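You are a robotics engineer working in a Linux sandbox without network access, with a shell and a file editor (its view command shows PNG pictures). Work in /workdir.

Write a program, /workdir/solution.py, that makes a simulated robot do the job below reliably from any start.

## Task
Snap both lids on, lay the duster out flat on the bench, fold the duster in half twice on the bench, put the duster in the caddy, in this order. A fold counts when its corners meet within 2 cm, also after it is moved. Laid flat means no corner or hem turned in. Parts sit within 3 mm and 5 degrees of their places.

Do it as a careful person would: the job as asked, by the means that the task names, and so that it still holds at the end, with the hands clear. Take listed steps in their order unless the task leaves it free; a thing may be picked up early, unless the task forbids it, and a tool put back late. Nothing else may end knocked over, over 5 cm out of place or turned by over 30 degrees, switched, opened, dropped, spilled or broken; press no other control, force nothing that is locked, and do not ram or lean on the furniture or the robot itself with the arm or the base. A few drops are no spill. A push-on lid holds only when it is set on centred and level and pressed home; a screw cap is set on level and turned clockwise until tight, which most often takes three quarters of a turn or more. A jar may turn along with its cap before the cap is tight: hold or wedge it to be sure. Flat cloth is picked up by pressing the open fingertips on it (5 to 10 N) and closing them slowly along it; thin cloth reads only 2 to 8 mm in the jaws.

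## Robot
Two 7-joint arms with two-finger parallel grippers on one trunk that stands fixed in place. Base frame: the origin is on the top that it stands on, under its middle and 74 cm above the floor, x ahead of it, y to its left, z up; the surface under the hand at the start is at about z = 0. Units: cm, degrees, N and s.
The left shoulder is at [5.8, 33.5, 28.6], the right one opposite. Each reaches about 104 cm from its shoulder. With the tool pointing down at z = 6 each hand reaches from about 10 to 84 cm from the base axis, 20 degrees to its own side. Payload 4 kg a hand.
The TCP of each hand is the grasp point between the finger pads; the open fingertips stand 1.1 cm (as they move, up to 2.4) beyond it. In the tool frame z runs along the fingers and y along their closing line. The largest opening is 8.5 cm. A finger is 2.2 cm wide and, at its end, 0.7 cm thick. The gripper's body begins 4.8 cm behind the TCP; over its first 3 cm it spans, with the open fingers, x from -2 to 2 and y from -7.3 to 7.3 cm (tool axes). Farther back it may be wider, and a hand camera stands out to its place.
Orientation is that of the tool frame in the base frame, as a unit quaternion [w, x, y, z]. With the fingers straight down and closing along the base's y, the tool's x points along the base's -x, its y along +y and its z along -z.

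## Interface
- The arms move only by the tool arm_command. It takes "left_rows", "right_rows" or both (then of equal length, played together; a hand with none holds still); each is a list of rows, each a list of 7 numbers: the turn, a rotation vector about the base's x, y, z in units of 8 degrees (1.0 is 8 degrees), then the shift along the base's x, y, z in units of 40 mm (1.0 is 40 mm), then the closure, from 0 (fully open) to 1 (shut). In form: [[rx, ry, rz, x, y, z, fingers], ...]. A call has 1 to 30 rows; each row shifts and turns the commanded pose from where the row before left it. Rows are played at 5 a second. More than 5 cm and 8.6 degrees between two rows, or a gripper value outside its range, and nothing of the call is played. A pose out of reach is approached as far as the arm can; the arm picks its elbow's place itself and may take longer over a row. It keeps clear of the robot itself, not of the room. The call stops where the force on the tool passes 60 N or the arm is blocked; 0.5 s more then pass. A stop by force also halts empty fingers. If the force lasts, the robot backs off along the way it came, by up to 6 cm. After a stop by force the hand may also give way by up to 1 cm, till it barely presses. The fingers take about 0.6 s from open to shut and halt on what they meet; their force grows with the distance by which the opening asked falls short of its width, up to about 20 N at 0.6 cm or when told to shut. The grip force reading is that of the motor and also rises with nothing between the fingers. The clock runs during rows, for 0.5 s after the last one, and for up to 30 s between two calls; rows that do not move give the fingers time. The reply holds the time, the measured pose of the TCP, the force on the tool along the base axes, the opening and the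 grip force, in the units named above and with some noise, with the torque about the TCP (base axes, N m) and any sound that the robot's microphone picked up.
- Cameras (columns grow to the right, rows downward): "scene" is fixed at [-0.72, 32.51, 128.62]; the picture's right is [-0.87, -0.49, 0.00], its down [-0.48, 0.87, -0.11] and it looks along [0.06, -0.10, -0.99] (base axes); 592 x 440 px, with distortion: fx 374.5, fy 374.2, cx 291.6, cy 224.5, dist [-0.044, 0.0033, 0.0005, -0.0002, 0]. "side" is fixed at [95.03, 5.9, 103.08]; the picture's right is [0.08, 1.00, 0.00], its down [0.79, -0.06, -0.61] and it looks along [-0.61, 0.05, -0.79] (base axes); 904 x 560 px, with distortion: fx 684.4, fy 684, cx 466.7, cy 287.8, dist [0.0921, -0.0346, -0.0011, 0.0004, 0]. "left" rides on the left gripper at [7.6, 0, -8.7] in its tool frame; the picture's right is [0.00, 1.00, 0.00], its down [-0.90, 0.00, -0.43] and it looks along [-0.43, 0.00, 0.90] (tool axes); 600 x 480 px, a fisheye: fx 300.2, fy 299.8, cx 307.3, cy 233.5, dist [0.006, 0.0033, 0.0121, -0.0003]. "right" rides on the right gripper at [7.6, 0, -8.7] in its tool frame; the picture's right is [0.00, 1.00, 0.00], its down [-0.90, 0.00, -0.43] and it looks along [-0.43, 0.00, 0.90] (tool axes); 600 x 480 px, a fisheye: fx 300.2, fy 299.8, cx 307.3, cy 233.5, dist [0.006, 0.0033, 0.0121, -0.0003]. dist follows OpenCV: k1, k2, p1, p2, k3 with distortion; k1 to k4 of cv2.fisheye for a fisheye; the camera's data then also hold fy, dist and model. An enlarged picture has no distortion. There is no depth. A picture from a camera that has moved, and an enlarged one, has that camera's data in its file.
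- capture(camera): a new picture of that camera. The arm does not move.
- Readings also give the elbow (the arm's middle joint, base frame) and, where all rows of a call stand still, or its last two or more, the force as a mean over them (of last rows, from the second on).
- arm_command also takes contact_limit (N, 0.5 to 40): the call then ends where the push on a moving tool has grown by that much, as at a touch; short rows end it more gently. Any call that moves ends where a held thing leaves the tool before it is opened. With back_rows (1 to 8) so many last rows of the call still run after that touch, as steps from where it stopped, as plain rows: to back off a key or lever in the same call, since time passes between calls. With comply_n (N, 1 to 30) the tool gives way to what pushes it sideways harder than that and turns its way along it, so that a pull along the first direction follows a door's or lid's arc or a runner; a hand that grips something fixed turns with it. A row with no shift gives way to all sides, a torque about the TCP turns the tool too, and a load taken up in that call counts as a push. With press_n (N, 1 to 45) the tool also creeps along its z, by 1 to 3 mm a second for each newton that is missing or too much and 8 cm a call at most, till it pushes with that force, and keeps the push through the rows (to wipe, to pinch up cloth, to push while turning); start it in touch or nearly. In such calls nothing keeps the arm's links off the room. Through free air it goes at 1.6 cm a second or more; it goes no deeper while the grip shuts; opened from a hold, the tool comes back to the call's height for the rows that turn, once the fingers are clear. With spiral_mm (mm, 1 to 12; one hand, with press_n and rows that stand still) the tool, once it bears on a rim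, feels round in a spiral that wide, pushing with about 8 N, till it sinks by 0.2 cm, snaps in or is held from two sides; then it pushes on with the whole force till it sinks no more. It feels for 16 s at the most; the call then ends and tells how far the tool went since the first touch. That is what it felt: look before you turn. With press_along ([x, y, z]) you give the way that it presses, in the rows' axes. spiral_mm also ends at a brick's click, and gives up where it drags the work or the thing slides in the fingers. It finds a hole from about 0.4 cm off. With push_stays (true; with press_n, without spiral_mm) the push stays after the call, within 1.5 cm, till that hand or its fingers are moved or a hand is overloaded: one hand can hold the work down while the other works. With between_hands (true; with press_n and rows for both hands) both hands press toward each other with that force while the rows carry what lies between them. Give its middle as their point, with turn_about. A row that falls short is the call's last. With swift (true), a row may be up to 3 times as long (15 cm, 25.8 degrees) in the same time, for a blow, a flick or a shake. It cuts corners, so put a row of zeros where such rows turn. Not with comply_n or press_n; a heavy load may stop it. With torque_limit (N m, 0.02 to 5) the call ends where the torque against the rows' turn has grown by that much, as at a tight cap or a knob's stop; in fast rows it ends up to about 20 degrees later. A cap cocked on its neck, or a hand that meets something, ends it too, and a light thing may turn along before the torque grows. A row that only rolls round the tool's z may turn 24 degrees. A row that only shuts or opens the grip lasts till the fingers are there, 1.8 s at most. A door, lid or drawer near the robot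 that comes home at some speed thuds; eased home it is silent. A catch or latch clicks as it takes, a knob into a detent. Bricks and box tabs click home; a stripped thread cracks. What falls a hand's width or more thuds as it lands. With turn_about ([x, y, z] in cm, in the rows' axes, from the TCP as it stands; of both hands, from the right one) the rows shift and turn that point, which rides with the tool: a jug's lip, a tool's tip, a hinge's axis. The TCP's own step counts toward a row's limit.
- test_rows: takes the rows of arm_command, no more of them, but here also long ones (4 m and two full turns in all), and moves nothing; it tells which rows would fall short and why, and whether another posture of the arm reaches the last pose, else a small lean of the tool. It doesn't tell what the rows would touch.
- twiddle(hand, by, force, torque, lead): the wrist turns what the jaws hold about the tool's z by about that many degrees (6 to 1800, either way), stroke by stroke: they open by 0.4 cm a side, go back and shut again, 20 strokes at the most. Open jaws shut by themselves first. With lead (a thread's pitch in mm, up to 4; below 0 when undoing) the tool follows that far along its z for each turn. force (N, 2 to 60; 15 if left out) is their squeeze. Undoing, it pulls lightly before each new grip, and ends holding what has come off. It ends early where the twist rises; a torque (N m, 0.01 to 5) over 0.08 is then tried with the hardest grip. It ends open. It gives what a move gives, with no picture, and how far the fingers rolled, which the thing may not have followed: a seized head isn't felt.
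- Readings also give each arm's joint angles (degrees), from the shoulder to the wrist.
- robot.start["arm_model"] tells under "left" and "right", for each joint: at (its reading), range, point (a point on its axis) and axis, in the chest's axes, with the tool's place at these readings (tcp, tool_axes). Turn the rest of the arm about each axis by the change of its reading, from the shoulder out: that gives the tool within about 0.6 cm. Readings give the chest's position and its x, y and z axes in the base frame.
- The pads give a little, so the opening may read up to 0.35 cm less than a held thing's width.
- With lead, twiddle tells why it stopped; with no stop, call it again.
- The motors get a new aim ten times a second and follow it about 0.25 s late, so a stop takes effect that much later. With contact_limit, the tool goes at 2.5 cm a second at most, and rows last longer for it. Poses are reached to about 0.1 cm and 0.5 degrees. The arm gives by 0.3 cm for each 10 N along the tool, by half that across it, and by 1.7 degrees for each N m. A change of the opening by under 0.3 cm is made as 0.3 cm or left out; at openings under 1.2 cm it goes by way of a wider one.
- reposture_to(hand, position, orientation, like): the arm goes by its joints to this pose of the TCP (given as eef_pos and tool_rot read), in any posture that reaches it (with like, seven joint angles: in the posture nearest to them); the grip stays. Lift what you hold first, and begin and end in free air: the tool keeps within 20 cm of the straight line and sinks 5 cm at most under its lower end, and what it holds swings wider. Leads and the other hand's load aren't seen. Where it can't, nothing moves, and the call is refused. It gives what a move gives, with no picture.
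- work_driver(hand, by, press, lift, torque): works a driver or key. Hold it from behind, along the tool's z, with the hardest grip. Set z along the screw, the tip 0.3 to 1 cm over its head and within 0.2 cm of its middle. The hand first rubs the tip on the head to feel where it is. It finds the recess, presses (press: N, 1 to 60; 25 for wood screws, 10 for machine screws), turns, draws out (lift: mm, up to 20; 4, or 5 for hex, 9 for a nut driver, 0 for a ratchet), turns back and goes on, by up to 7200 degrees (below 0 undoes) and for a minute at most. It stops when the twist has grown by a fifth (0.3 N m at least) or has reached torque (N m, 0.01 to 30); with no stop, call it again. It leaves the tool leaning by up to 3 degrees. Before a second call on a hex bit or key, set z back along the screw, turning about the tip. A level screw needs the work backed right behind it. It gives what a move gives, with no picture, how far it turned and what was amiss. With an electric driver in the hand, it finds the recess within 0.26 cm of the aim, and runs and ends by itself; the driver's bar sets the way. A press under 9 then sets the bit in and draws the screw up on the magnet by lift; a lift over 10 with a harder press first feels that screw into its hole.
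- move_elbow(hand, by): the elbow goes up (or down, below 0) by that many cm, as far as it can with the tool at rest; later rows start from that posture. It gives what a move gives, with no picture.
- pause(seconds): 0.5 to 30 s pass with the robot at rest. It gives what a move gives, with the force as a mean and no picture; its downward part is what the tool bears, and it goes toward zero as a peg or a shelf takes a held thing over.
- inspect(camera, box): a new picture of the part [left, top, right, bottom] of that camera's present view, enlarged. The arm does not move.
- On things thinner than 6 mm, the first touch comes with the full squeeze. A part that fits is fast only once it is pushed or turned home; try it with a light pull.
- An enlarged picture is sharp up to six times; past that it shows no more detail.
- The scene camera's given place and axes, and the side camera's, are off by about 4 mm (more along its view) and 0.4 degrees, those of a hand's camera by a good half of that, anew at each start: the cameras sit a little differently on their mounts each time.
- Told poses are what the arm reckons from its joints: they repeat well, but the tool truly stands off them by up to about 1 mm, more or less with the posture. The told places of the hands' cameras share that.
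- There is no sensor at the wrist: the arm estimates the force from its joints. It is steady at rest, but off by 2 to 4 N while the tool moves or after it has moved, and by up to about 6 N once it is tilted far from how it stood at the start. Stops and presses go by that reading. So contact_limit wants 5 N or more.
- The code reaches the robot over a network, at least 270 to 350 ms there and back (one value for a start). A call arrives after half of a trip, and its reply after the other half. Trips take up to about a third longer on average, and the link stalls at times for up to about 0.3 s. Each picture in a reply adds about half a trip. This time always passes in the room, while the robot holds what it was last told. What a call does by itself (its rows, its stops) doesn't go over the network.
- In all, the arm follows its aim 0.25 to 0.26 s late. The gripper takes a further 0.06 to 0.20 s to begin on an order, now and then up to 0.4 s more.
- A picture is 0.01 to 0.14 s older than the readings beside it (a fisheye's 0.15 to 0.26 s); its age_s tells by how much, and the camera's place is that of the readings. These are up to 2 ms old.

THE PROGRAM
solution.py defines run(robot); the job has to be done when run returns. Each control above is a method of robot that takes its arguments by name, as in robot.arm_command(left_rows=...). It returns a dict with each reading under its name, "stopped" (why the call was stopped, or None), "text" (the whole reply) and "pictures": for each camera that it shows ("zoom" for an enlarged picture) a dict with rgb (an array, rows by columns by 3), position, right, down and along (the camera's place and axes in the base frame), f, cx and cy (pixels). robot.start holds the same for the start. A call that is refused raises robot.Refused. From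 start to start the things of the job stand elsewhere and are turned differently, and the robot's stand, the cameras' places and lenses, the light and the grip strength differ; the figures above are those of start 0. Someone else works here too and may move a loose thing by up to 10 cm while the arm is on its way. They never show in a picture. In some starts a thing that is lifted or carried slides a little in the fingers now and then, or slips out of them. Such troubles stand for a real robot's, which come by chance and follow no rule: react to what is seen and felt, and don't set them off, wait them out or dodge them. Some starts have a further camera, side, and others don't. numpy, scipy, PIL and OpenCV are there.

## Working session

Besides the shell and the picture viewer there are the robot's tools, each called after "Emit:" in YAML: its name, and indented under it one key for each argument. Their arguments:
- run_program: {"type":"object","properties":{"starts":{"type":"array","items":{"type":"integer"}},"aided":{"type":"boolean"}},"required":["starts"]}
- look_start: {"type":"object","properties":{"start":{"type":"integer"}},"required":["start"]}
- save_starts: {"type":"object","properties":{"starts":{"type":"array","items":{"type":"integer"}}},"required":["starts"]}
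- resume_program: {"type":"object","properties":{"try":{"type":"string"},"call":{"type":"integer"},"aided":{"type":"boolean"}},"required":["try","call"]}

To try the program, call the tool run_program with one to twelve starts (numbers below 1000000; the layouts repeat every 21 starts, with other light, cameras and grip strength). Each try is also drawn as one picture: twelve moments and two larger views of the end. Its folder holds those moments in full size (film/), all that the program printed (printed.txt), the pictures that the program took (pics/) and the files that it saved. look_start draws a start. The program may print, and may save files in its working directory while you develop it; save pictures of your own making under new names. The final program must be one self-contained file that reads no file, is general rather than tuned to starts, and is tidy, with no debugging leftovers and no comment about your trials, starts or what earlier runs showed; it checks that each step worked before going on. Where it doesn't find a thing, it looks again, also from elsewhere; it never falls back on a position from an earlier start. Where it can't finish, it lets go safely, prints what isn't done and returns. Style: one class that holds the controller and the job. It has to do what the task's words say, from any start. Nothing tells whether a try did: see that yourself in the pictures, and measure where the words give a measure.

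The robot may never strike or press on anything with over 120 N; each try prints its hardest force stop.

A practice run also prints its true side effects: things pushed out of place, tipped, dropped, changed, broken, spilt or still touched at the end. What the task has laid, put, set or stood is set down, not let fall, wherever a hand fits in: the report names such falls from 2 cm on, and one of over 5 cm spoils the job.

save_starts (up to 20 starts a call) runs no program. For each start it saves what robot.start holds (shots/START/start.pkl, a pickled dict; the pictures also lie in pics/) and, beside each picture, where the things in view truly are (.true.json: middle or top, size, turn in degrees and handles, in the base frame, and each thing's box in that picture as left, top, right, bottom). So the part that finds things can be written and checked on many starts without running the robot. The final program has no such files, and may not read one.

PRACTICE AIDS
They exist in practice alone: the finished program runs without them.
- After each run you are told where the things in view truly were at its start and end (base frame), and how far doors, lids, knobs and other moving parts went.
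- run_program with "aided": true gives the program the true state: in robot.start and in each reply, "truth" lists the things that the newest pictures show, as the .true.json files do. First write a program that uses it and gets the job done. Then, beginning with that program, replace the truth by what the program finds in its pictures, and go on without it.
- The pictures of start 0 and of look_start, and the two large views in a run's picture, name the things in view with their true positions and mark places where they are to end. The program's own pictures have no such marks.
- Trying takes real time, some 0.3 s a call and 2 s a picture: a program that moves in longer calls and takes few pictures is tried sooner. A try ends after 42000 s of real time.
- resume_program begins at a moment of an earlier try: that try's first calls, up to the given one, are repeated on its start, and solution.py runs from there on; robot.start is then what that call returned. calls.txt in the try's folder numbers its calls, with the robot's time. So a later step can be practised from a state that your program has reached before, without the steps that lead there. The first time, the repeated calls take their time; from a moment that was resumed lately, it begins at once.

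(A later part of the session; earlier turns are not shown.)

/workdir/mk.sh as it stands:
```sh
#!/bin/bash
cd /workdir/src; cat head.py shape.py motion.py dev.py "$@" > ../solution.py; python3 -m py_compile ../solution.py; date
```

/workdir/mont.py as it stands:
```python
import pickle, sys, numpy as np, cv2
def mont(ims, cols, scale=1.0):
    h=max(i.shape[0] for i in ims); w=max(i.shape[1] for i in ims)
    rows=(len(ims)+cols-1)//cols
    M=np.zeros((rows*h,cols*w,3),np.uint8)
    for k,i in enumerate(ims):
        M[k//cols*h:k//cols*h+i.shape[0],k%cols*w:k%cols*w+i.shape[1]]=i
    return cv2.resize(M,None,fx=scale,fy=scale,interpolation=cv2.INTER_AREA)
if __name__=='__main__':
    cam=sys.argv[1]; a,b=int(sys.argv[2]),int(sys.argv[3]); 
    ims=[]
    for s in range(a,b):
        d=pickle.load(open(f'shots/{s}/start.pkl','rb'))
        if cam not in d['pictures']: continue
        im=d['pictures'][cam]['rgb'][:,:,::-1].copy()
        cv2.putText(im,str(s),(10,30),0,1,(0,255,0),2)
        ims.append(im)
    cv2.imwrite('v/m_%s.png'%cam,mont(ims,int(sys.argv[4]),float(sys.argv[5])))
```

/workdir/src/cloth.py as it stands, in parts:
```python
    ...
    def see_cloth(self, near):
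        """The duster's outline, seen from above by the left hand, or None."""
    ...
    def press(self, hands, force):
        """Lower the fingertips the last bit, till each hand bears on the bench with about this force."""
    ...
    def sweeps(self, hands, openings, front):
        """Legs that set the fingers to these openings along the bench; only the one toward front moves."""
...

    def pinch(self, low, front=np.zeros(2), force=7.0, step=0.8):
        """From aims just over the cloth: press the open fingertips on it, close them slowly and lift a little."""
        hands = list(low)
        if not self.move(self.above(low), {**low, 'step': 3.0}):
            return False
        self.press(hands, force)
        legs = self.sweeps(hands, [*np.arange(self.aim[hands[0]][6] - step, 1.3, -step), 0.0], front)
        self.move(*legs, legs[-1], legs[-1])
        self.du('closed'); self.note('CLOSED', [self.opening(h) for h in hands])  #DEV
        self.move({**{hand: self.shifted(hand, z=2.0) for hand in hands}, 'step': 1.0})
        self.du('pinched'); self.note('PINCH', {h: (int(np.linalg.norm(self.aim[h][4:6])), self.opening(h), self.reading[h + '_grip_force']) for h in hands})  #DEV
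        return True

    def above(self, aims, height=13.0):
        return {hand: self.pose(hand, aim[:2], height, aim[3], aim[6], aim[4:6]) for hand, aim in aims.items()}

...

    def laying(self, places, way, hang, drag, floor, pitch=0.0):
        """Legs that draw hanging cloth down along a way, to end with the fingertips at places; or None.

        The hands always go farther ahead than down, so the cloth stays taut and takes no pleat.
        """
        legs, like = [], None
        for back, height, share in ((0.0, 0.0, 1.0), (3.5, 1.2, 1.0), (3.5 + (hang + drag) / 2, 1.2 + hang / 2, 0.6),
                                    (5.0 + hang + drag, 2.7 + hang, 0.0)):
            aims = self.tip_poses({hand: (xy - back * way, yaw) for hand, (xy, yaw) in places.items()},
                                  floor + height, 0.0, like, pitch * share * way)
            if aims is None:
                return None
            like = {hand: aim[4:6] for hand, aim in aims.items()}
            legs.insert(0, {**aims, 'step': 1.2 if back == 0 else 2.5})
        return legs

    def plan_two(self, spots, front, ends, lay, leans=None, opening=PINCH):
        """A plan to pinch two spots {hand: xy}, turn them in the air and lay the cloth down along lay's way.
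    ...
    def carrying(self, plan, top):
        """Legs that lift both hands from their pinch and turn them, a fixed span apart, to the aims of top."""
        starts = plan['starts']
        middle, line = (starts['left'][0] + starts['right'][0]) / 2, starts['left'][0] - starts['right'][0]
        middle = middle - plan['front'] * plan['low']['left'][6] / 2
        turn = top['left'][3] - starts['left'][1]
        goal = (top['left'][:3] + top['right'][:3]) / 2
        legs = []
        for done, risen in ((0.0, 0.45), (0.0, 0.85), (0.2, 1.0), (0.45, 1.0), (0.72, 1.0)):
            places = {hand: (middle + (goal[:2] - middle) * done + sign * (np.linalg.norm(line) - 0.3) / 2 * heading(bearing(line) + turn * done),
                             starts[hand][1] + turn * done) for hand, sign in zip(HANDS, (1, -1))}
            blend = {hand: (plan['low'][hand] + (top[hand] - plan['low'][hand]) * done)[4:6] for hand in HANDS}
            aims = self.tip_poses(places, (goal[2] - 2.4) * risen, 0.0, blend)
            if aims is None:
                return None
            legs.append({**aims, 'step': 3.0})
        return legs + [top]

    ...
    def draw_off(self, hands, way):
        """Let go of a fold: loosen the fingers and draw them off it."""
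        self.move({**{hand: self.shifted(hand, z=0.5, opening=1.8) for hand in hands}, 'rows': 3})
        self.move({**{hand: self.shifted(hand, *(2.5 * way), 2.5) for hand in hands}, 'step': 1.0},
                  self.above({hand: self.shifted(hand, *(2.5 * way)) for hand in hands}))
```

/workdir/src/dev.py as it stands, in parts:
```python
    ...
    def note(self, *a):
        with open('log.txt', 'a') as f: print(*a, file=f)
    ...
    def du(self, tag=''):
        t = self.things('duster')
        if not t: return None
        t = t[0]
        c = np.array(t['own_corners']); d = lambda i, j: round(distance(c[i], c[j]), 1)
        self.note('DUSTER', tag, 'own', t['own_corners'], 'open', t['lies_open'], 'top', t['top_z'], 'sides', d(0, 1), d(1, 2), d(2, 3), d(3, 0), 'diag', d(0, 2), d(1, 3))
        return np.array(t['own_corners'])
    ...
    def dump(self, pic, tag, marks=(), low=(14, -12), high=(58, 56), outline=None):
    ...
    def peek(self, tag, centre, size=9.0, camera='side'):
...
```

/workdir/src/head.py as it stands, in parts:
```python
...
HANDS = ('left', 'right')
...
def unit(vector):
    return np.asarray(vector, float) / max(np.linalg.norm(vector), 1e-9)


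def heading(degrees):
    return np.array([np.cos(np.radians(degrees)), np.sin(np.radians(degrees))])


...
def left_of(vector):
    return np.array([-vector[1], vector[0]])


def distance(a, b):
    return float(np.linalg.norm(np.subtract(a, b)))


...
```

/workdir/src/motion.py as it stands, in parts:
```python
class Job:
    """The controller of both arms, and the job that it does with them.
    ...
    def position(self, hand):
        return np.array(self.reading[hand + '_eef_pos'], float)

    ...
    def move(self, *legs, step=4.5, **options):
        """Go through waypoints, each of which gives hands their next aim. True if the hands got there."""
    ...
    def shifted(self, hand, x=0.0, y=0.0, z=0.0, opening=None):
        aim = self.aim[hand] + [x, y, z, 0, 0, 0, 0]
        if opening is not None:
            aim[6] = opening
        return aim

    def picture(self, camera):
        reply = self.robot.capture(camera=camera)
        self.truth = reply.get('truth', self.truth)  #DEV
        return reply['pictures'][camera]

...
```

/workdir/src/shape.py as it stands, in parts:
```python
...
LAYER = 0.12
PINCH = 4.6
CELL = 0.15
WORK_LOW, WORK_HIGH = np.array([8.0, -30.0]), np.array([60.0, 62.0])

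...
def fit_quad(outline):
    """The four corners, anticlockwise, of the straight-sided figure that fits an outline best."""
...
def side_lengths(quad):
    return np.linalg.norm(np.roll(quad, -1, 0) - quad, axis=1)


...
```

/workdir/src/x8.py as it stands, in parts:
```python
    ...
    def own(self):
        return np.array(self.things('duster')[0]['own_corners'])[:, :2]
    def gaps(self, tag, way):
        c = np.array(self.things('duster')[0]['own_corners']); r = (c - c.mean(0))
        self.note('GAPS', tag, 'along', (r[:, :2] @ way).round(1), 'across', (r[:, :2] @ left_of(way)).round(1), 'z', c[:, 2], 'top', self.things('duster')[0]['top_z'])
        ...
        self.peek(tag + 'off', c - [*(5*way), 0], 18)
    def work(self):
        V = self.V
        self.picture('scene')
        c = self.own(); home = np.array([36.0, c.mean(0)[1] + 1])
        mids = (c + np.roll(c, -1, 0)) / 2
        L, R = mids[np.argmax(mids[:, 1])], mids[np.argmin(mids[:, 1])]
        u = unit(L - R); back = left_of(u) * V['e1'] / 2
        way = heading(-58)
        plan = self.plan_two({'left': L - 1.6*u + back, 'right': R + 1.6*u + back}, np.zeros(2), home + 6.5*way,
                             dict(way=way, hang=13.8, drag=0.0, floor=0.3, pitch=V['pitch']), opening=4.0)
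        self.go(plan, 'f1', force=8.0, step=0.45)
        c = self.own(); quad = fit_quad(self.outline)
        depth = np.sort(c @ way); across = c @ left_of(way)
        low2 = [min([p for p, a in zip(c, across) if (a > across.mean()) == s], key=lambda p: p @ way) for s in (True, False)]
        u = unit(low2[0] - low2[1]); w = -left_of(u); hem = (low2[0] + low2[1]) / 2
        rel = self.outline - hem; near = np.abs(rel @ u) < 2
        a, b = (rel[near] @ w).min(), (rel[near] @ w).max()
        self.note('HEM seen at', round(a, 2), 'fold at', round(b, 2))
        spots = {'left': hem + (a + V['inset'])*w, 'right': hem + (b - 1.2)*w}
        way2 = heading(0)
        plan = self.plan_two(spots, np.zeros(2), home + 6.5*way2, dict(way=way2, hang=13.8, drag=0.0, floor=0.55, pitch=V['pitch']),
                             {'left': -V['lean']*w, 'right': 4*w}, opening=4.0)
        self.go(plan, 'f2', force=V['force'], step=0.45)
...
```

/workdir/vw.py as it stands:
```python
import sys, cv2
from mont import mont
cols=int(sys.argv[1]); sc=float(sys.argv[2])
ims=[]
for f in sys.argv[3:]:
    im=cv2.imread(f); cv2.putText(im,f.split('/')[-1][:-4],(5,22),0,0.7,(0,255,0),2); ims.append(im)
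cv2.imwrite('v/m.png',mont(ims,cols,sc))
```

View /workdir/v/m.png

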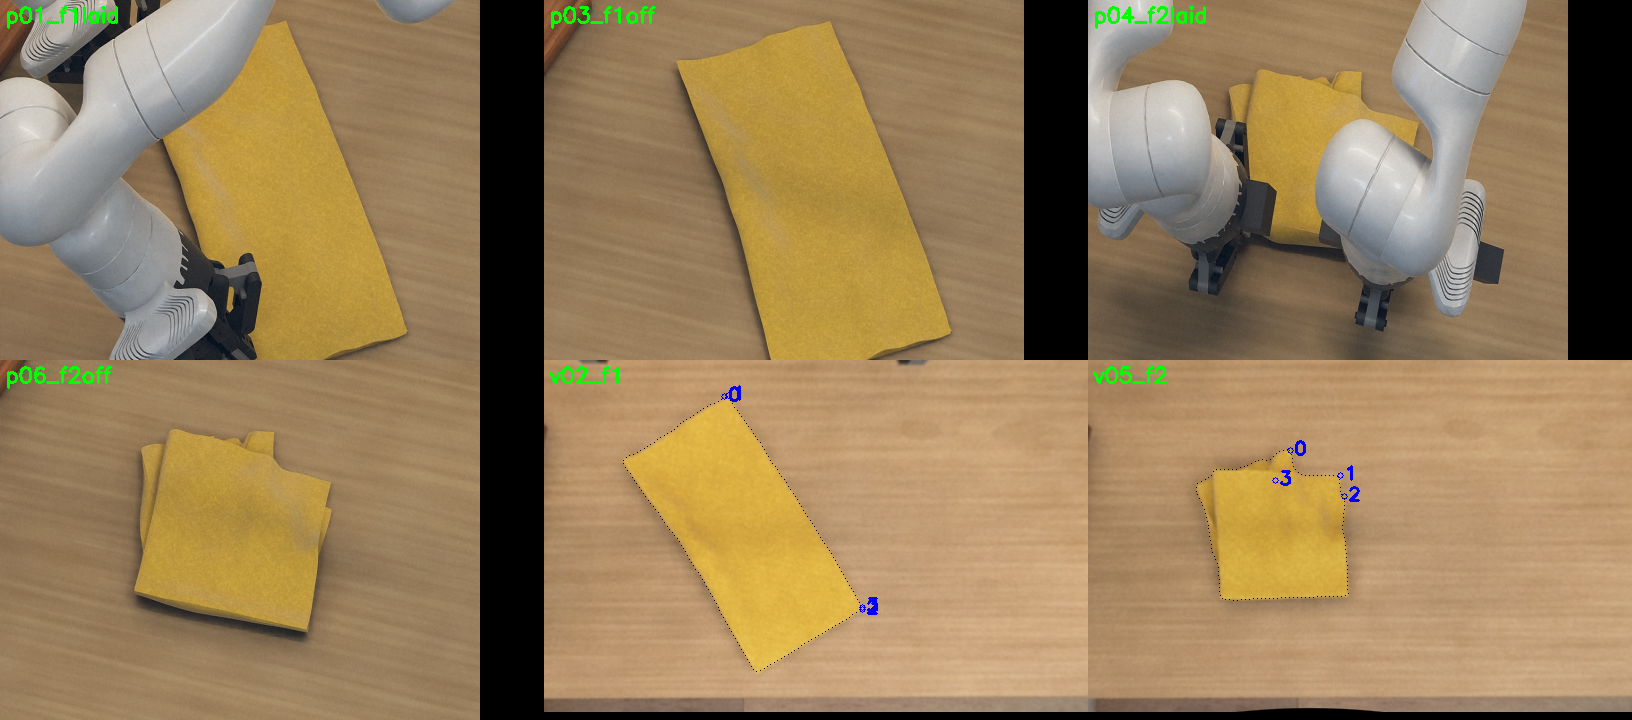

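```bash
cd /workdir && grep -E '^(7[5-9]|8[0-9]|9[0-9]) ' runs/015_start13/calls.txt | tr '\n' ';'; grep 'DUSTER look' runs/014_start13/log.txt | sed -n 6p | cut -c1-120; grep '^  \. ' runs/015_start13/log.txt | sed -n 2,7p | cut -c1-150
python3 - <<'E'
s=open('src/x8.py').read()
s=s[:s.index('    def work(self):')]+'''    def frame(self):
        c = self.own(); w0 = heading(-58); across = c @ left_of(w0)
        ends = [np.mean([p for p, a in zip(c, across) if (a > across.mean()) == s], 0) for s in (True, False)]
        u = unit(ends[0] - ends[1])
        return (ends[0] + ends[1]) / 2, -left_of(u)
    def lens(self):
        c = self.own(); return round(distance(c[1], c[2]), 1), round(distance(c[0], c[3]), 1)
    def work(self):
        self.picture('scene')
        for opening, force, step, inset, lean in self.V:
            hem, w = self.frame()
            spots = {'left': hem + inset*w, 'right': hem + 14.0*w}
            plan = self.plan_two(spots, np.zeros(2), np.array([42.5, 12]), dict(way=heading(0), hang=13.8, drag=0.0, floor=0.55, pitch=30.0),
                                 {'left': -lean*w, 'right': 10*w}, opening=opening)
            low = plan['low']; a = self.lens()
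            self.move(self.above(low, 6.0), {**low, 'step': 3.0}); self.press(HANDS, force)
            legs = self.sweeps(HANDS, [*np.arange(opening - step, 1.3, -step), 0.0], np.zeros(2))
            self.move(*legs, legs[-1], legs[-1]); b = self.lens(); wb = [self.opening(h) for h in HANDS]
            self.move({**{h: self.shifted(h, z=3.0) for h in HANDS}, 'step': 1.0}); c = self.lens(); wc = [self.opening(h) for h in HANDS]
            self.move({**{h: self.shifted(h, z=-3.0 + (force - 6)/32) for h in HANDS}, 'step': 1.0})
            self.move(*self.sweeps(HANDS, np.arange(1.3, min(opening + 1.0, 8.5), 0.8), np.zeros(2)))
            self.move({**{h: self.shifted(h, z=3.0) for h in HANDS}, 'step': 1.5})
            self.note('TRY', opening, force, step, inset, lean, 'top/bottom before', a, 'closed', b, wb, 'lifted', c, wc, 'after', self.lens())
    V = [(6.0, 8, .45, 2.0, 0), (4.6, 20, .45, 2.0, 0), (4.6, 3.5, .45, 2.0, 0), (6.0, 8, 1.5, 2.0, 0), (7.6, 8, .6, 2.0, 0), (5.0, 8, .45, 0.3, 0)]

def run(robot):
    Job(robot).work()
'''
open('src/x9.py','w').write(s)
E
./mk.sh cloth.py x9.py; python3 fake.py 13 runs/015_start13/v02_f1.pkl; grep TRY /tmp/fk/log.txt | head -2
```

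```text
75 207.5 s capture;76 207.9 s capture;77 208.4 s test_rows;78 212.2 s arm_command;79 213.2 s arm_command;80 214.2 s arm_command;81 215.2 s arm_command;82 219.1 s arm_command;83 220.4 s arm_command;84 225.2 s arm_command;85 229.0 s arm_command;86 229.3 s capture;87 229.8 s inspect;88 231.4 s arm_command;89 234.1 s arm_command;90 237.9 s arm_command;91 238.2 s capture;92 238.8 s inspect;93 239.3 s test_rows;94 244.3 s arm_command;95 245.3 s arm_command;96 246.3 s arm_command;97 247.3 s arm_command;98 248.3 s arm_command;99 252.5 s arm_command;DUSTER look own [[54.1, -4.1, 0.1], [22.9, -3.9, 0.5], [23.2, 27.2, 0.1], [54.5, 27.2, 0.1]] open 0.99 top 0.7 sides 31.
  . t=213.2 (1s) L [38.3, 25.6, 2.6] y-91 l0 F[0, -1, 2] w4.0 g0.1 R [38.2, -2.4, 2.6] y-91 l0 F[1, 0, 2] w3.96 g0.0 
  . t=214.2 (3s) L [38.4, 25.6, 2.4] y-91 l0 F[1, 0, 4] w4.0 g0.5 R [38.2, -2.3, 2.4] y-91 l0 F[-1, 0, 6] w3.96 g0.0 
  . t=215.2 (5s) L [38.4, 25.6, 2.4] y-91 l0 F[0, 1, 11] w4.0 g1.2 R [38.2, -2.3, 2.4] y-91 l0 F[-2, 0, 8] w3.96 g0.2 
  . t=219.1 (13s) L [38.4, 25.6, 2.5] y-91 l0 F[0, 0, 10] w0.24 g32.7 R [38.3, -2.3, 2.6] y-91 l0 F[0, 2, 6] w0.24 g36.8 
  . t=220.4 (17s) L [38.3, 25.6, 4.2] y-91 l0 F[1, 0, -2] w0.24 g32.1 R [38.2, -2.4, 4.3] y-91 l0 F[1, 2, 0] w0.24 g37.1 
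  . t=225.2 (32s) L [41.3, 30.5, 19.2] y-148 l0 F[0, -1, -1] w0.24 g32.1 R [17.6, 15.6, 19.2] y-148 l0 F[1, 1, 1] w0.24 g37.2 
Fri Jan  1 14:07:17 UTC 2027
TRY 6.0 8 0.45 2.0 0 top/bottom before (31.6, 31.4) closed (31.6, 31.4) [0.5, 0.5] lifted (31.6, 31.4) [0.5, 0.5] after (31.6, 31.4)
TRY 4.6 20 0.45 2.0 0 top/bottom before (31.6, 31.4) closed (31.6, 31.4) [0.5, 0.5] lifted (31.6, 31.4) [0.5, 0.5] after (31.6, 31.4)
```

Emit:
resume_program:
  try: "015_start13"
  call: 92
  aided: true

```text
start 13: the program ran to its end; ended at 369 s after 60 calls; force stops 0; side effects: none; picture: runs/016_start13/film.png
truly, at the start (base frame, cm): pot lid middle [38.2, -43.3, 3.0], turned 165.0 degrees; pot lid middle [17.8, -37.7, 3.0], turned 165.0 degrees; duster middle [23.6, -5.3, 2.1], its own corners [[27.3, 0.0, 0.1], [33.7, -6.8, 0.1], [17.6, -1.9, 1.5], [13.8, -1.8, 0.1]], 19% lying open; bench top [16.5, 25.0, 0.0], turned -90.0 degrees; caddy top [31.8, -26.4, 0.6], turned -15.0 degrees; caddy middle [30.9, -29.9, 2.3], turned 165.0 degrees; yellow plug middle [35.8, 65.5, 2.1], turned 90.0 degrees
truly, at the end (base frame, cm): pot lid middle [38.2, -43.3, 3.0], turned 165.0 degrees; pot lid middle [17.8, -37.7, 3.0], turned 165.0 degrees; duster middle [36.4, 13.8, 0.5], its own corners [[22.0, 17.4, 0.4], [20.6, 15.6, 0.1], [45.1, 25.7, 0.1], [48.9, 23.7, 0.1]], 46% lying open; bench top [16.5, 25.0, 0.0], turned -90.0 degrees; caddy top [31.8, -26.4, 0.6], turned -15.0 degrees; caddy middle [30.9, -29.9, 2.3], turned 165.0 degrees
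```

```bash
cd /workdir; grep TRY runs/016_start13/log.txt | cut -c1-200
```

```text
TRY 6.0 8 0.45 2.0 0 top/bottom before (31.6, 31.4) closed (22.8, 26.4) [0.35, 0.33] lifted (22.0, 25.5) [0.33, 0.33] after (25.7, 27.2)
TRY 4.6 20 0.45 2.0 0 top/bottom before (25.7, 27.2) closed (22.8, 24.2) [0.55, 0.79] lifted (23.4, 24.8) [0.24, 0.33] after (26.1, 27.2)
TRY 4.6 3.5 0.45 2.0 0 top/bottom before (26.1, 27.2) closed (23.4, 24.5) [0.55, 0.33] lifted (22.6, 23.9) [0.29, 0.33] after (25.8, 27.0)
TRY 6.0 8 1.5 2.0 0 top/bottom before (25.8, 27.0) closed (21.2, 23.1) [0.79, 0.79] lifted (19.6, 21.7) [0.59, 0.53] after (25.9, 27.6)
TRY 7.6 8 0.6 2.0 0 top/bottom before (25.9, 27.6) closed (20.8, 22.6) [0.64, 0.84] lifted (19.2, 22.0) [0.59, 0.59] after (26.2, 27.6)
TRY 5.0 8 0.45 0.3 0 top/bottom before (26.2, 27.6) closed (23.3, 24.8) [0.33, 0.35] lifted (22.1, 23.8) [0.33, 0.35] after (26.5, 27.6)
```

```bash
cd /workdir && python3 - <<'E'
s=open('src/x9.py').read()
s=s[:s.index('    def work(self):')]+'''    def close_up(self, tag, hand='left', size=4.5):
        self.peek(tag, self.position(hand) - [0, 0, 1.0], size, hand)
    def work(self):
        self.picture('scene')
        opening, force, step, inset, lean = self.V
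        hem, w = self.frame()
        spots = {'left': hem + inset*w, 'right': hem + 14.0*w}
        plan = self.plan_two(spots, np.zeros(2), np.array([42.5, 12]), dict(way=heading(0), hang=13.8, drag=0.0, floor=0.55, pitch=30.0),
                             {'left': -lean*w, 'right': 10*w}, opening=opening)
        low = plan['low']; self.note('L', self.lens())
        self.move(self.above(low, 6.0), {**low, 'step': 3.0}); self.press(HANDS, force)
        self.close_up('pressed')
        for ops in (np.arange(opening - step, 3.9, -step), np.arange(3.6, 2.4, -step), np.arange(2.25, 1.3, -step), [0, 0, 0]):
            self.move(*self.sweeps(HANDS, ops, np.zeros(2))); self.close_up('c')
            self.note('L', self.lens(), [self.opening(h) for h in HANDS])
        self.move({**{h: self.shifted(h, z=3.0) for h in HANDS}, 'step': 1.0}); self.close_up('up'); self.close_up('upR', 'right')
        self.note('L', self.lens(), [self.opening(h) for h in HANDS])
        self.move(*plan['lift'], {'rows': 3}); self.close_up('hang', size=9); self.gaps('hang', heading(0))
    V = (6.0, 8, .45, 2.0, 0)

def run(robot):
    Job(robot).work()
'''
open('src/x10.py','w').write(s)
E
./mk.sh cloth.py x10.py
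```

```text
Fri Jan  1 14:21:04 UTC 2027
```

Emit:
resume_program:
  try: "015_start13"
  call: 92
  aided: true

```text
start 13: the program ran to its end; ended at 273 s after 28 calls; force stops 0; side effects: duster is still touched; picture: runs/017_start13/film.png
truly, at the start (base frame, cm): pot lid middle [38.2, -43.3, 3.0], turned 165.0 degrees; pot lid middle [17.8, -37.7, 3.0], turned 165.0 degrees; duster middle [23.6, -5.3, 2.1], its own corners [[27.3, 0.0, 0.1], [33.7, -6.8, 0.1], [17.6, -1.9, 1.5], [13.8, -1.8, 0.1]], 19% lying open; bench top [16.5, 25.0, 0.0], turned -90.0 degrees; caddy top [31.8, -26.4, 0.6], turned -15.0 degrees; caddy middle [30.9, -29.9, 2.3], turned 165.0 degrees; yellow plug middle [35.8, 65.5, 2.1], turned 90.0 degrees
truly, at the end (base frame, cm): pot lid middle [38.2, -43.3, 3.0], turned 165.0 degrees; pot lid middle [17.8, -37.7, 3.0], turned 165.0 degrees; duster middle [23.6, 13.1, 11.2], its own corners [[23.6, 21.1, 3.2], [22.2, 20.7, 4.6], [23.9, 21.3, 7.3], [24.5, 17.4, 2.0]], 9% lying open; bench top [16.5, 25.0, 0.0], turned -90.0 degrees; caddy top [31.8, -26.4, 0.6], turned -15.0 degrees; caddy middle [30.9, -29.9, 2.3], turned 165.0 degrees
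```

```bash
cd /workdir; cut -c1-150 runs/017_start13/log.txt | tail -16; python3 vw.py 4 1.0 runs/017_start13/p*.png
```

```text
  . t=245.4 (4s) L [32.8, 17.6, 2.3] y-57 l2 F[0, -1, 1] w6.12 g0.1 R [39.5, 7.3, 2.5] y-237 l10 F[0, 2, 3] w5.87 g0.0 
  . t=246.4 (9s) L [32.8, 17.6, 2.2] y-57 l2 F[0, 0, 8] w5.96 g1.1 R [39.5, 7.3, 2.2] y-237 l10 F[-1, 1, 6] w5.92 g0.2 
  . t=247.4 (13s) R [39.5, 7.4, 2.2] y-237 l10 F[-1, 0, 8] w5.92 g1.2 
  . t=248.4 (17s) R [39.5, 7.4, 2.2] y-237 l10 F[-1, 0, 9] w5.92 g2.0 
  . t=251.2 (33s) L [32.8, 17.7, 2.5] y-57 l2 F[0, -1, 8] w4.11 g2.0 R [39.6, 7.4, 2.5] y-237 l10 F[-1, 1, 8] w4.07 g1.2 OFF0.5 
L (29.8, 29.7) [4.11, 4.07]
  . t=254.0 (53s) L [32.8, 17.6, 2.6] y-57 l2 F[1, -2, 6] w2.64 g1.5 R [39.6, 7.4, 2.7] y-237 l10 F[0, 2, 7] w2.64 g0.9 OFF0.5 
L (28.4, 28.3) [2.64, 2.64]
  . t=257.1 (76s) L [32.8, 17.6, 2.7] y-57 l2 F[0, -2, 7] w1.36 g3.6 R [39.5, 7.4, 2.7] y-237 l10 F[0, 2, 7] w1.28 g0.8 OFF0.5 
L (27.0, 27.2) [1.36, 1.28]
  . t=264.2 (123s) L [32.8, 17.6, 2.7] y-57 l2 F[0, -3, 8] w0.4 g39.8 R [39.5, 7.5, 2.7] y-237 l10 F[0, 2, 8] w0.59 g10.0 OFF0.6 
L (22.9, 25.8) [0.4, 0.59]
  . t=266.6 (141s) L [32.8, 17.7, 5.4] y-57 l2 F[1, -2, -1] w0.35 g39.5 R [39.4, 7.4, 5.3] y-237 l10 F[-1, 2, 0] w0.29 g39.4 
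L (22.4, 25.4) [0.35, 0.29]
  . t=272.5 (188s) L [23.7, 18.2, 19.5] y-90 l6 F[2, -3, 0] w0.35 g39.7 R [23.7, 5.9, 19.6] y-270 l6 F[1, 3, 1] w0.29 g39.8 
GAPS hang along [ 0.1 -1.4  0.1  1. ] across [ 1.   0.6  1.2 -2.8] z [3.2 4.5 7.3 2.1] top 19.0
```

View /workdir/v/m.png

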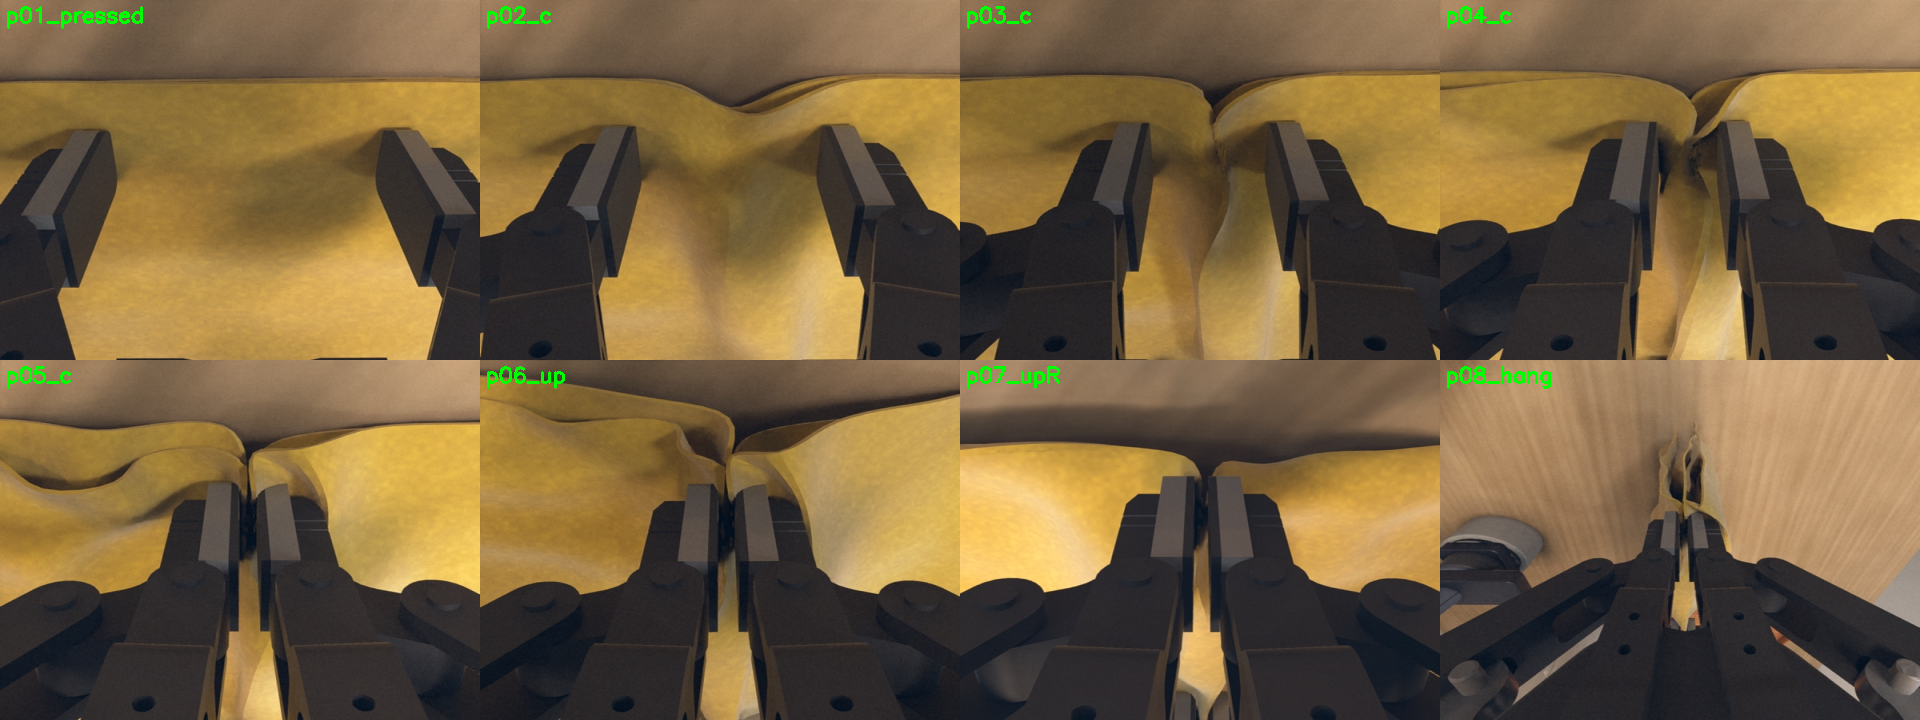

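```bash
cd /workdir && python3 - <<'E'
p='src/cloth.py'; s=open(p).read()
old=s[s.index("        legs = self.sweeps(hands, [*np.arange(self.aim[hands[0]][6] - step"):s.index("        self.du('closed')")]
new='''        opening = self.aim[hands[0]][6]
        legs = self.sweeps(hands, np.linspace(opening, GATHERED, int(np.ceil((opening - GATHERED) / step)) + 1)[1:], front)
        eased = {hand: legs[-1][hand] + [0, 0, 0.2 + force / 30, 0, 0, 0, 0] for hand in hands}
        shut = {hand: eased[hand] * [1, 1, 1, 1, 1, 1, 0] for hand in hands}
        self.move(*legs, legs[-1], eased, eased, eased, shut, shut, shut)
'''
s=s.replace(old,new); open(p,'w').write(s)
p='src/shape.py'; s=open(p).read(); s=s.replace('PINCH = 4.6\n','PINCH = 4.6\nGATHERED = 1.3\n'); open(p,'w').write(s)
s=open('src/x10.py').read()
s=s[:s.index('    def work(self):')]+'''    def work(self):
        self.picture('scene')
        opening, force, step, inset, lean = self.V
        hem, w = self.frame()
        spots = {'left': hem + inset*w, 'right': hem + 14.0*w}
        way = heading(0)
        plan = self.plan_two(spots, np.zeros(2), np.array([42.5, 12]), dict(way=way, hang=13.3, drag=0.0, floor=0.55, pitch=30.0),
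                             {'left': -lean*w, 'right': 4*w}, opening=opening)
        self.pinch(plan['low'], force=force, step=step); self.close_up('up'); self.close_up('upR', 'right')
        self.move(*plan['lift'], {'rows': 3}); self.close_up('hang', size=9); self.gaps('hang', way)
        self.move(*plan['legs']); self.gaps('laid', way); self.close_up('laid', size=9)
        self.draw_off(HANDS, way); self.gaps('off', way); self.close_up('off', size=12)
        self.outline = self.see_cloth(self.own().mean(0) + 6*way); self.dump(self.seen, 'f2', outline=self.outline)
        self.note('SIDES', side_lengths(fit_quad(self.outline)).round(1))
        self.peek('side', [37, 12, 0], 13)
    V = (5.4, 8, .5, 1.6, 4)

def run(robot):
    Job(robot).work()
'''
open('src/x10.py','w').write(s)
E
./mk.sh cloth.py x10.py;  python3 fake.py 13 runs/015_start13/v02_f1.pkl
```

```text
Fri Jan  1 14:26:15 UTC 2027
```

Emit:
resume_program:
  try: "015_start13"
  call: 92
  aided: true

```text
start 13: the program ran to its end; ended at 283 s after 26 calls; force stops 0; side effects: none; picture: runs/018_start13/film.png
truly, at the start (base frame, cm): pot lid middle [38.2, -43.3, 3.0], turned 165.0 degrees; pot lid middle [17.8, -37.7, 3.0], turned 165.0 degrees; duster middle [23.6, -5.3, 2.1], its own corners [[27.3, 0.0, 0.1], [33.7, -6.8, 0.1], [17.6, -1.9, 1.5], [13.8, -1.8, 0.1]], 19% lying open; bench top [16.5, 25.0, 0.0], turned -90.0 degrees; caddy top [31.8, -26.4, 0.6], turned -15.0 degrees; caddy middle [30.9, -29.9, 2.3], turned 165.0 degrees; yellow plug middle [35.8, 65.5, 2.1], turned 90.0 degrees
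truly, at the end (base frame, cm): pot lid middle [38.2, -43.3, 3.0], turned 165.0 degrees; pot lid middle [17.8, -37.7, 3.0], turned 165.0 degrees; duster middle [35.8, 12.6, 0.8], its own corners [[25.1, 16.2, 0.3], [28.1, 19.8, 0.2], [30.6, 21.1, 0.1], [28.5, 19.8, 0.1]], 28% lying open; bench top [16.5, 25.0, 0.0], turned -90.0 degrees; caddy top [31.8, -26.4, 0.6], turned -15.0 degrees; caddy middle [30.9, -29.9, 2.3], turned 165.0 degrees
```

```bash
cd /workdir; grep -v '^  \. ' runs/018_start13/log.txt | sed 's/ open .*sides/ sides/' | cut -c1-200; python3 vw.py 4 0.9 runs/018_start13/[pv]*.png
```

```text
DUSTER closed own [[19.9, 11.8, 0.2], [20.0, 12.4, 0.2], [41.7, 27.6, 0.3], [41.8, 27.6, 0.1]] sides 0.6 26.5 0.2 27.0 diag 26.9 26.6
CLOSED [0.33, 0.33]
DUSTER pinched own [[20.1, 11.7, 0.2], [20.2, 12.3, 0.2], [41.2, 27.5, 0.3], [41.3, 27.5, 0.1]] sides 0.6 25.9 0.2 26.4 diag 26.4 26.0
PINCH {'left': (5, 0.29, 15.3), 'right': (4, 0.33, 39.6)}
GAPS hang along [-1.6 -1.2  1.5  1.3] across [-2.7  0.   1.6  1.1] z [0.3 2.6 3.7 3. ] top 18.4
GAPS laid along [-3.   0.1  2.5  0.4] across [-3.   0.6  1.9  0.6] z [0.3 0.2 0.1 0.1] top 2.6
GAPS off along [-3.   0.   2.5  0.4] across [-3.   0.6  1.9  0.6] z [0.3 0.2 0.1 0.1] top 2.4
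SIDES [18.  15.7 15.6 18.1]
```

View /workdir/v/m.png

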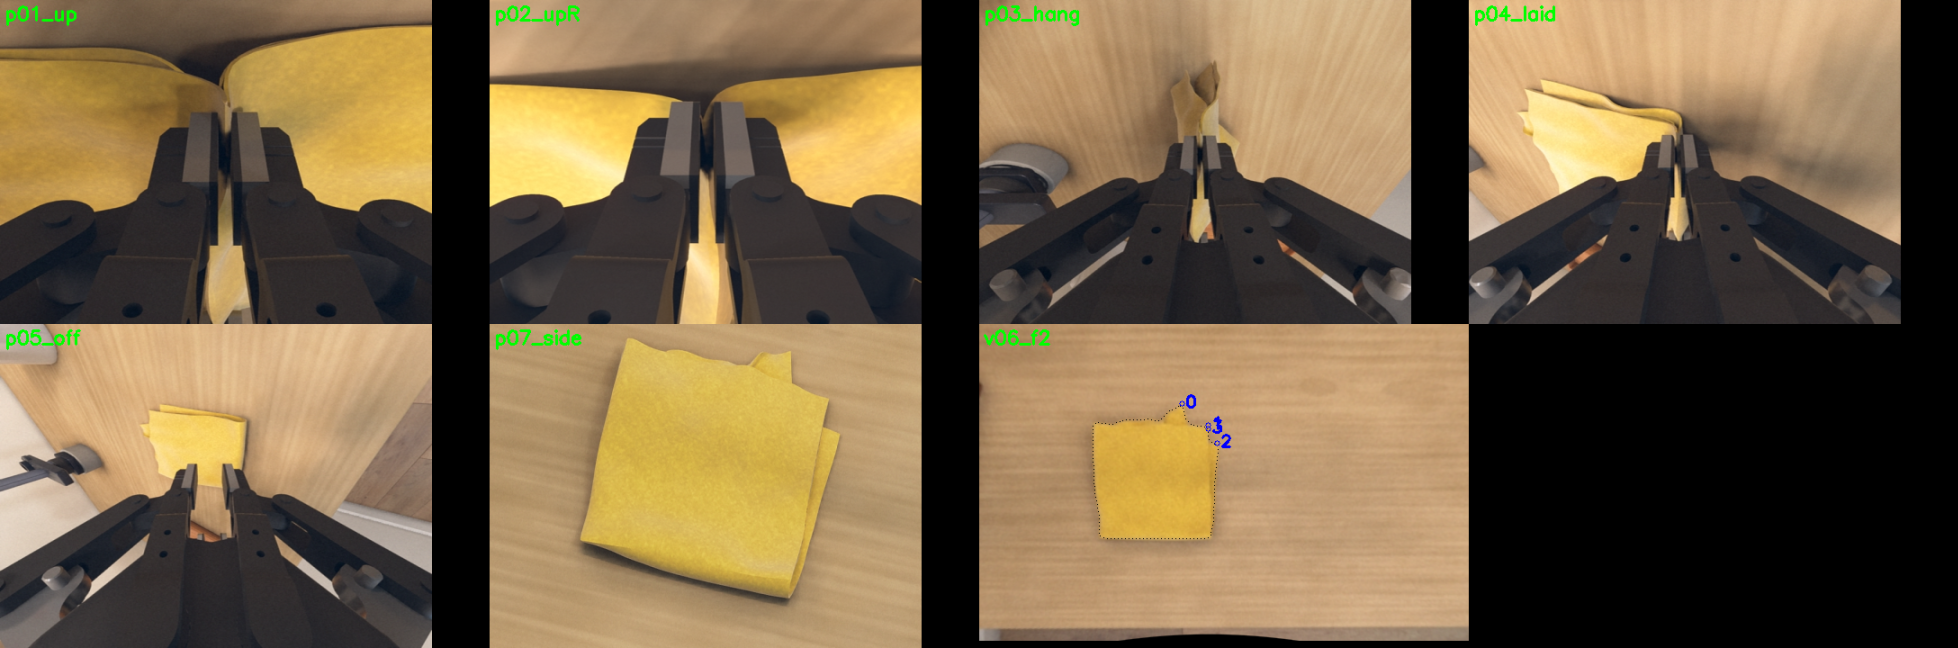

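```bash
cd /workdir && python3 - <<'E'
p='src/cloth.py'; s=open(p).read()
s=s.replace("def pinch(self, low, front=np.zeros(2), force=7.0, step=0.8):","def pinch(self, low, front=np.zeros(2), force=7.0, step=0.8, grip=0.0):")
s=s.replace("shut = {hand: eased[hand] * [1, 1, 1, 1, 1, 1, 0] for hand in hands}","shut = {hand: np.array([*eased[hand][:6], grip]) for hand in hands}")
s=s.replace("def laying(self, places, way, hang, drag, floor, pitch=0.0):","def laying(self, places, way, hang, drag, floor, pitch=0.0, grip=0.0):")
s=s.replace("floor + height, 0.0, like, pitch * share * way)","floor + height, grip, like, pitch * share * way)")
s=s.replace("(goal[2] - 2.4) * risen, 0.0, blend)","(goal[2] - 2.4) * risen, top['left'][6], blend)")
open(p,'w').write(s)
p='src/x10.py'; s=open(p).read()
s=s.replace("floor=0.55, pitch=30.0)","floor=0.55, pitch=30.0, grip=0.42)").replace("force=force, step=step);","force=force, step=step, grip=0.42);")
open(p,'w').write(s)
E
./mk.sh cloth.py x10.py;  python3 fake.py 13 runs/015_start13/v02_f1.pkl
```

```text
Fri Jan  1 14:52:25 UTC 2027
```

Emit:
resume_program:
  try: "015_start13"
  call: 92
  aided: true

```text
start 13: the program ran to its end; ended at 279 s after 26 calls; force stops 0; side effects: none; picture: runs/019_start13/film.png
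truly, at the start (base frame, cm): pot lid middle [38.2, -43.3, 3.0], turned 165.0 degrees; pot lid middle [17.8, -37.7, 3.0], turned 165.0 degrees; duster middle [23.6, -5.3, 2.1], its own corners [[27.3, 0.0, 0.1], [33.7, -6.8, 0.1], [17.6, -1.9, 1.5], [13.8, -1.8, 0.1]], 19% lying open; bench top [16.5, 25.0, 0.0], turned -90.0 degrees; caddy top [31.8, -26.4, 0.6], turned -15.0 degrees; caddy middle [30.9, -29.9, 2.3], turned 165.0 degrees; yellow plug middle [35.8, 65.5, 2.1], turned 90.0 degrees
truly, at the end (base frame, cm): pot lid middle [38.2, -43.3, 3.0], turned 165.0 degrees; pot lid middle [17.8, -37.7, 3.0], turned 165.0 degrees; duster middle [36.1, 12.8, 0.8], its own corners [[25.7, 17.0, 0.6], [28.4, 20.0, 0.1], [32.1, 21.6, 0.1], [29.7, 20.9, 0.1]], 28% lying open; bench top [16.5, 25.0, 0.0], turned -90.0 degrees; caddy top [31.8, -26.4, 0.6], turned -15.0 degrees; caddy middle [30.9, -29.9, 2.3], turned 165.0 degrees
```

```bash
cd /workdir; grep -v '^  \. ' runs/019_start13/log.txt | sed 's/ open .*sides/ sides/' | cut -c1-200; grep -E 'w0\.' runs/019_start13/log.txt | cut -c1-150; python3 vw.py 4 0.9 runs/019_start13/[pv]*.png
```

```text
DUSTER closed own [[19.9, 11.8, 0.2], [20.0, 12.4, 0.2], [42.2, 27.4, 0.3], [42.3, 27.4, 0.1]] sides 0.6 26.8 0.2 27.3 diag 27.2 26.9
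CLOSED [0.4, 0.53]
DUSTER pinched own [[20.0, 11.7, 0.2], [20.1, 12.4, 0.2], [41.4, 27.4, 0.3], [41.5, 27.4, 0.1]] sides 0.7 26.1 0.2 26.6 diag 26.5 26.1
PINCH {'left': (5, 0.33, 6.3), 'right': (4, 0.53, 4.2)}
GAPS hang along [-1.3 -1.2  1.3  1.2] across [-2.6  0.4  1.3  0.9] z [0.1 2.7 3.4 2.8] top 18.4
GAPS laid along [-3.2 -0.6  3.1  0.7] across [-2.9  0.1  1.7  1. ] z [0.6 0.1 0.1 0.1] top 2.7
GAPS off along [-3.3 -0.6  3.1  0.7] across [-2.9  0.1  1.7  1. ] z [0.6 0.1 0.1 0.1] top 2.9
SIDES [17.5 15.3 16.7 18.4]
  . t=254.2 (29s) L [32.7, 18.1, 3.1] y-57 l6 F[2, -1, 1] w0.4 g8.7 R [39.2, 7.5, 2.8] y-237 l4 F[0, 1, 2] w0.53 g4.0 
  . t=255.4 (36s) L [32.6, 18.2, 5.0] y-57 l6 F[0, 0, -1] w0.33 g6.3 R [39.2, 7.4, 4.8] y-237 l4 F[0, 1, 0] w0.53 g4.2 
  . t=261.2 (67s) L [24.3, 18.4, 19.1] y-90 l6 F[2, 0, 0] w0.33 g6.2 R [24.1, 5.6, 19.0] y-270 l6 F[1, 0, 1] w0.53 g3.5 
  . t=265.7 (84s) L [43.5, 18.4, 3.2] y-90 l31 F[-1, -1, 3] w0.33 g5.7 R [43.4, 5.6, 3.0] y-270 l31 F[0, 2, 2] w0.53 g3.4 
```

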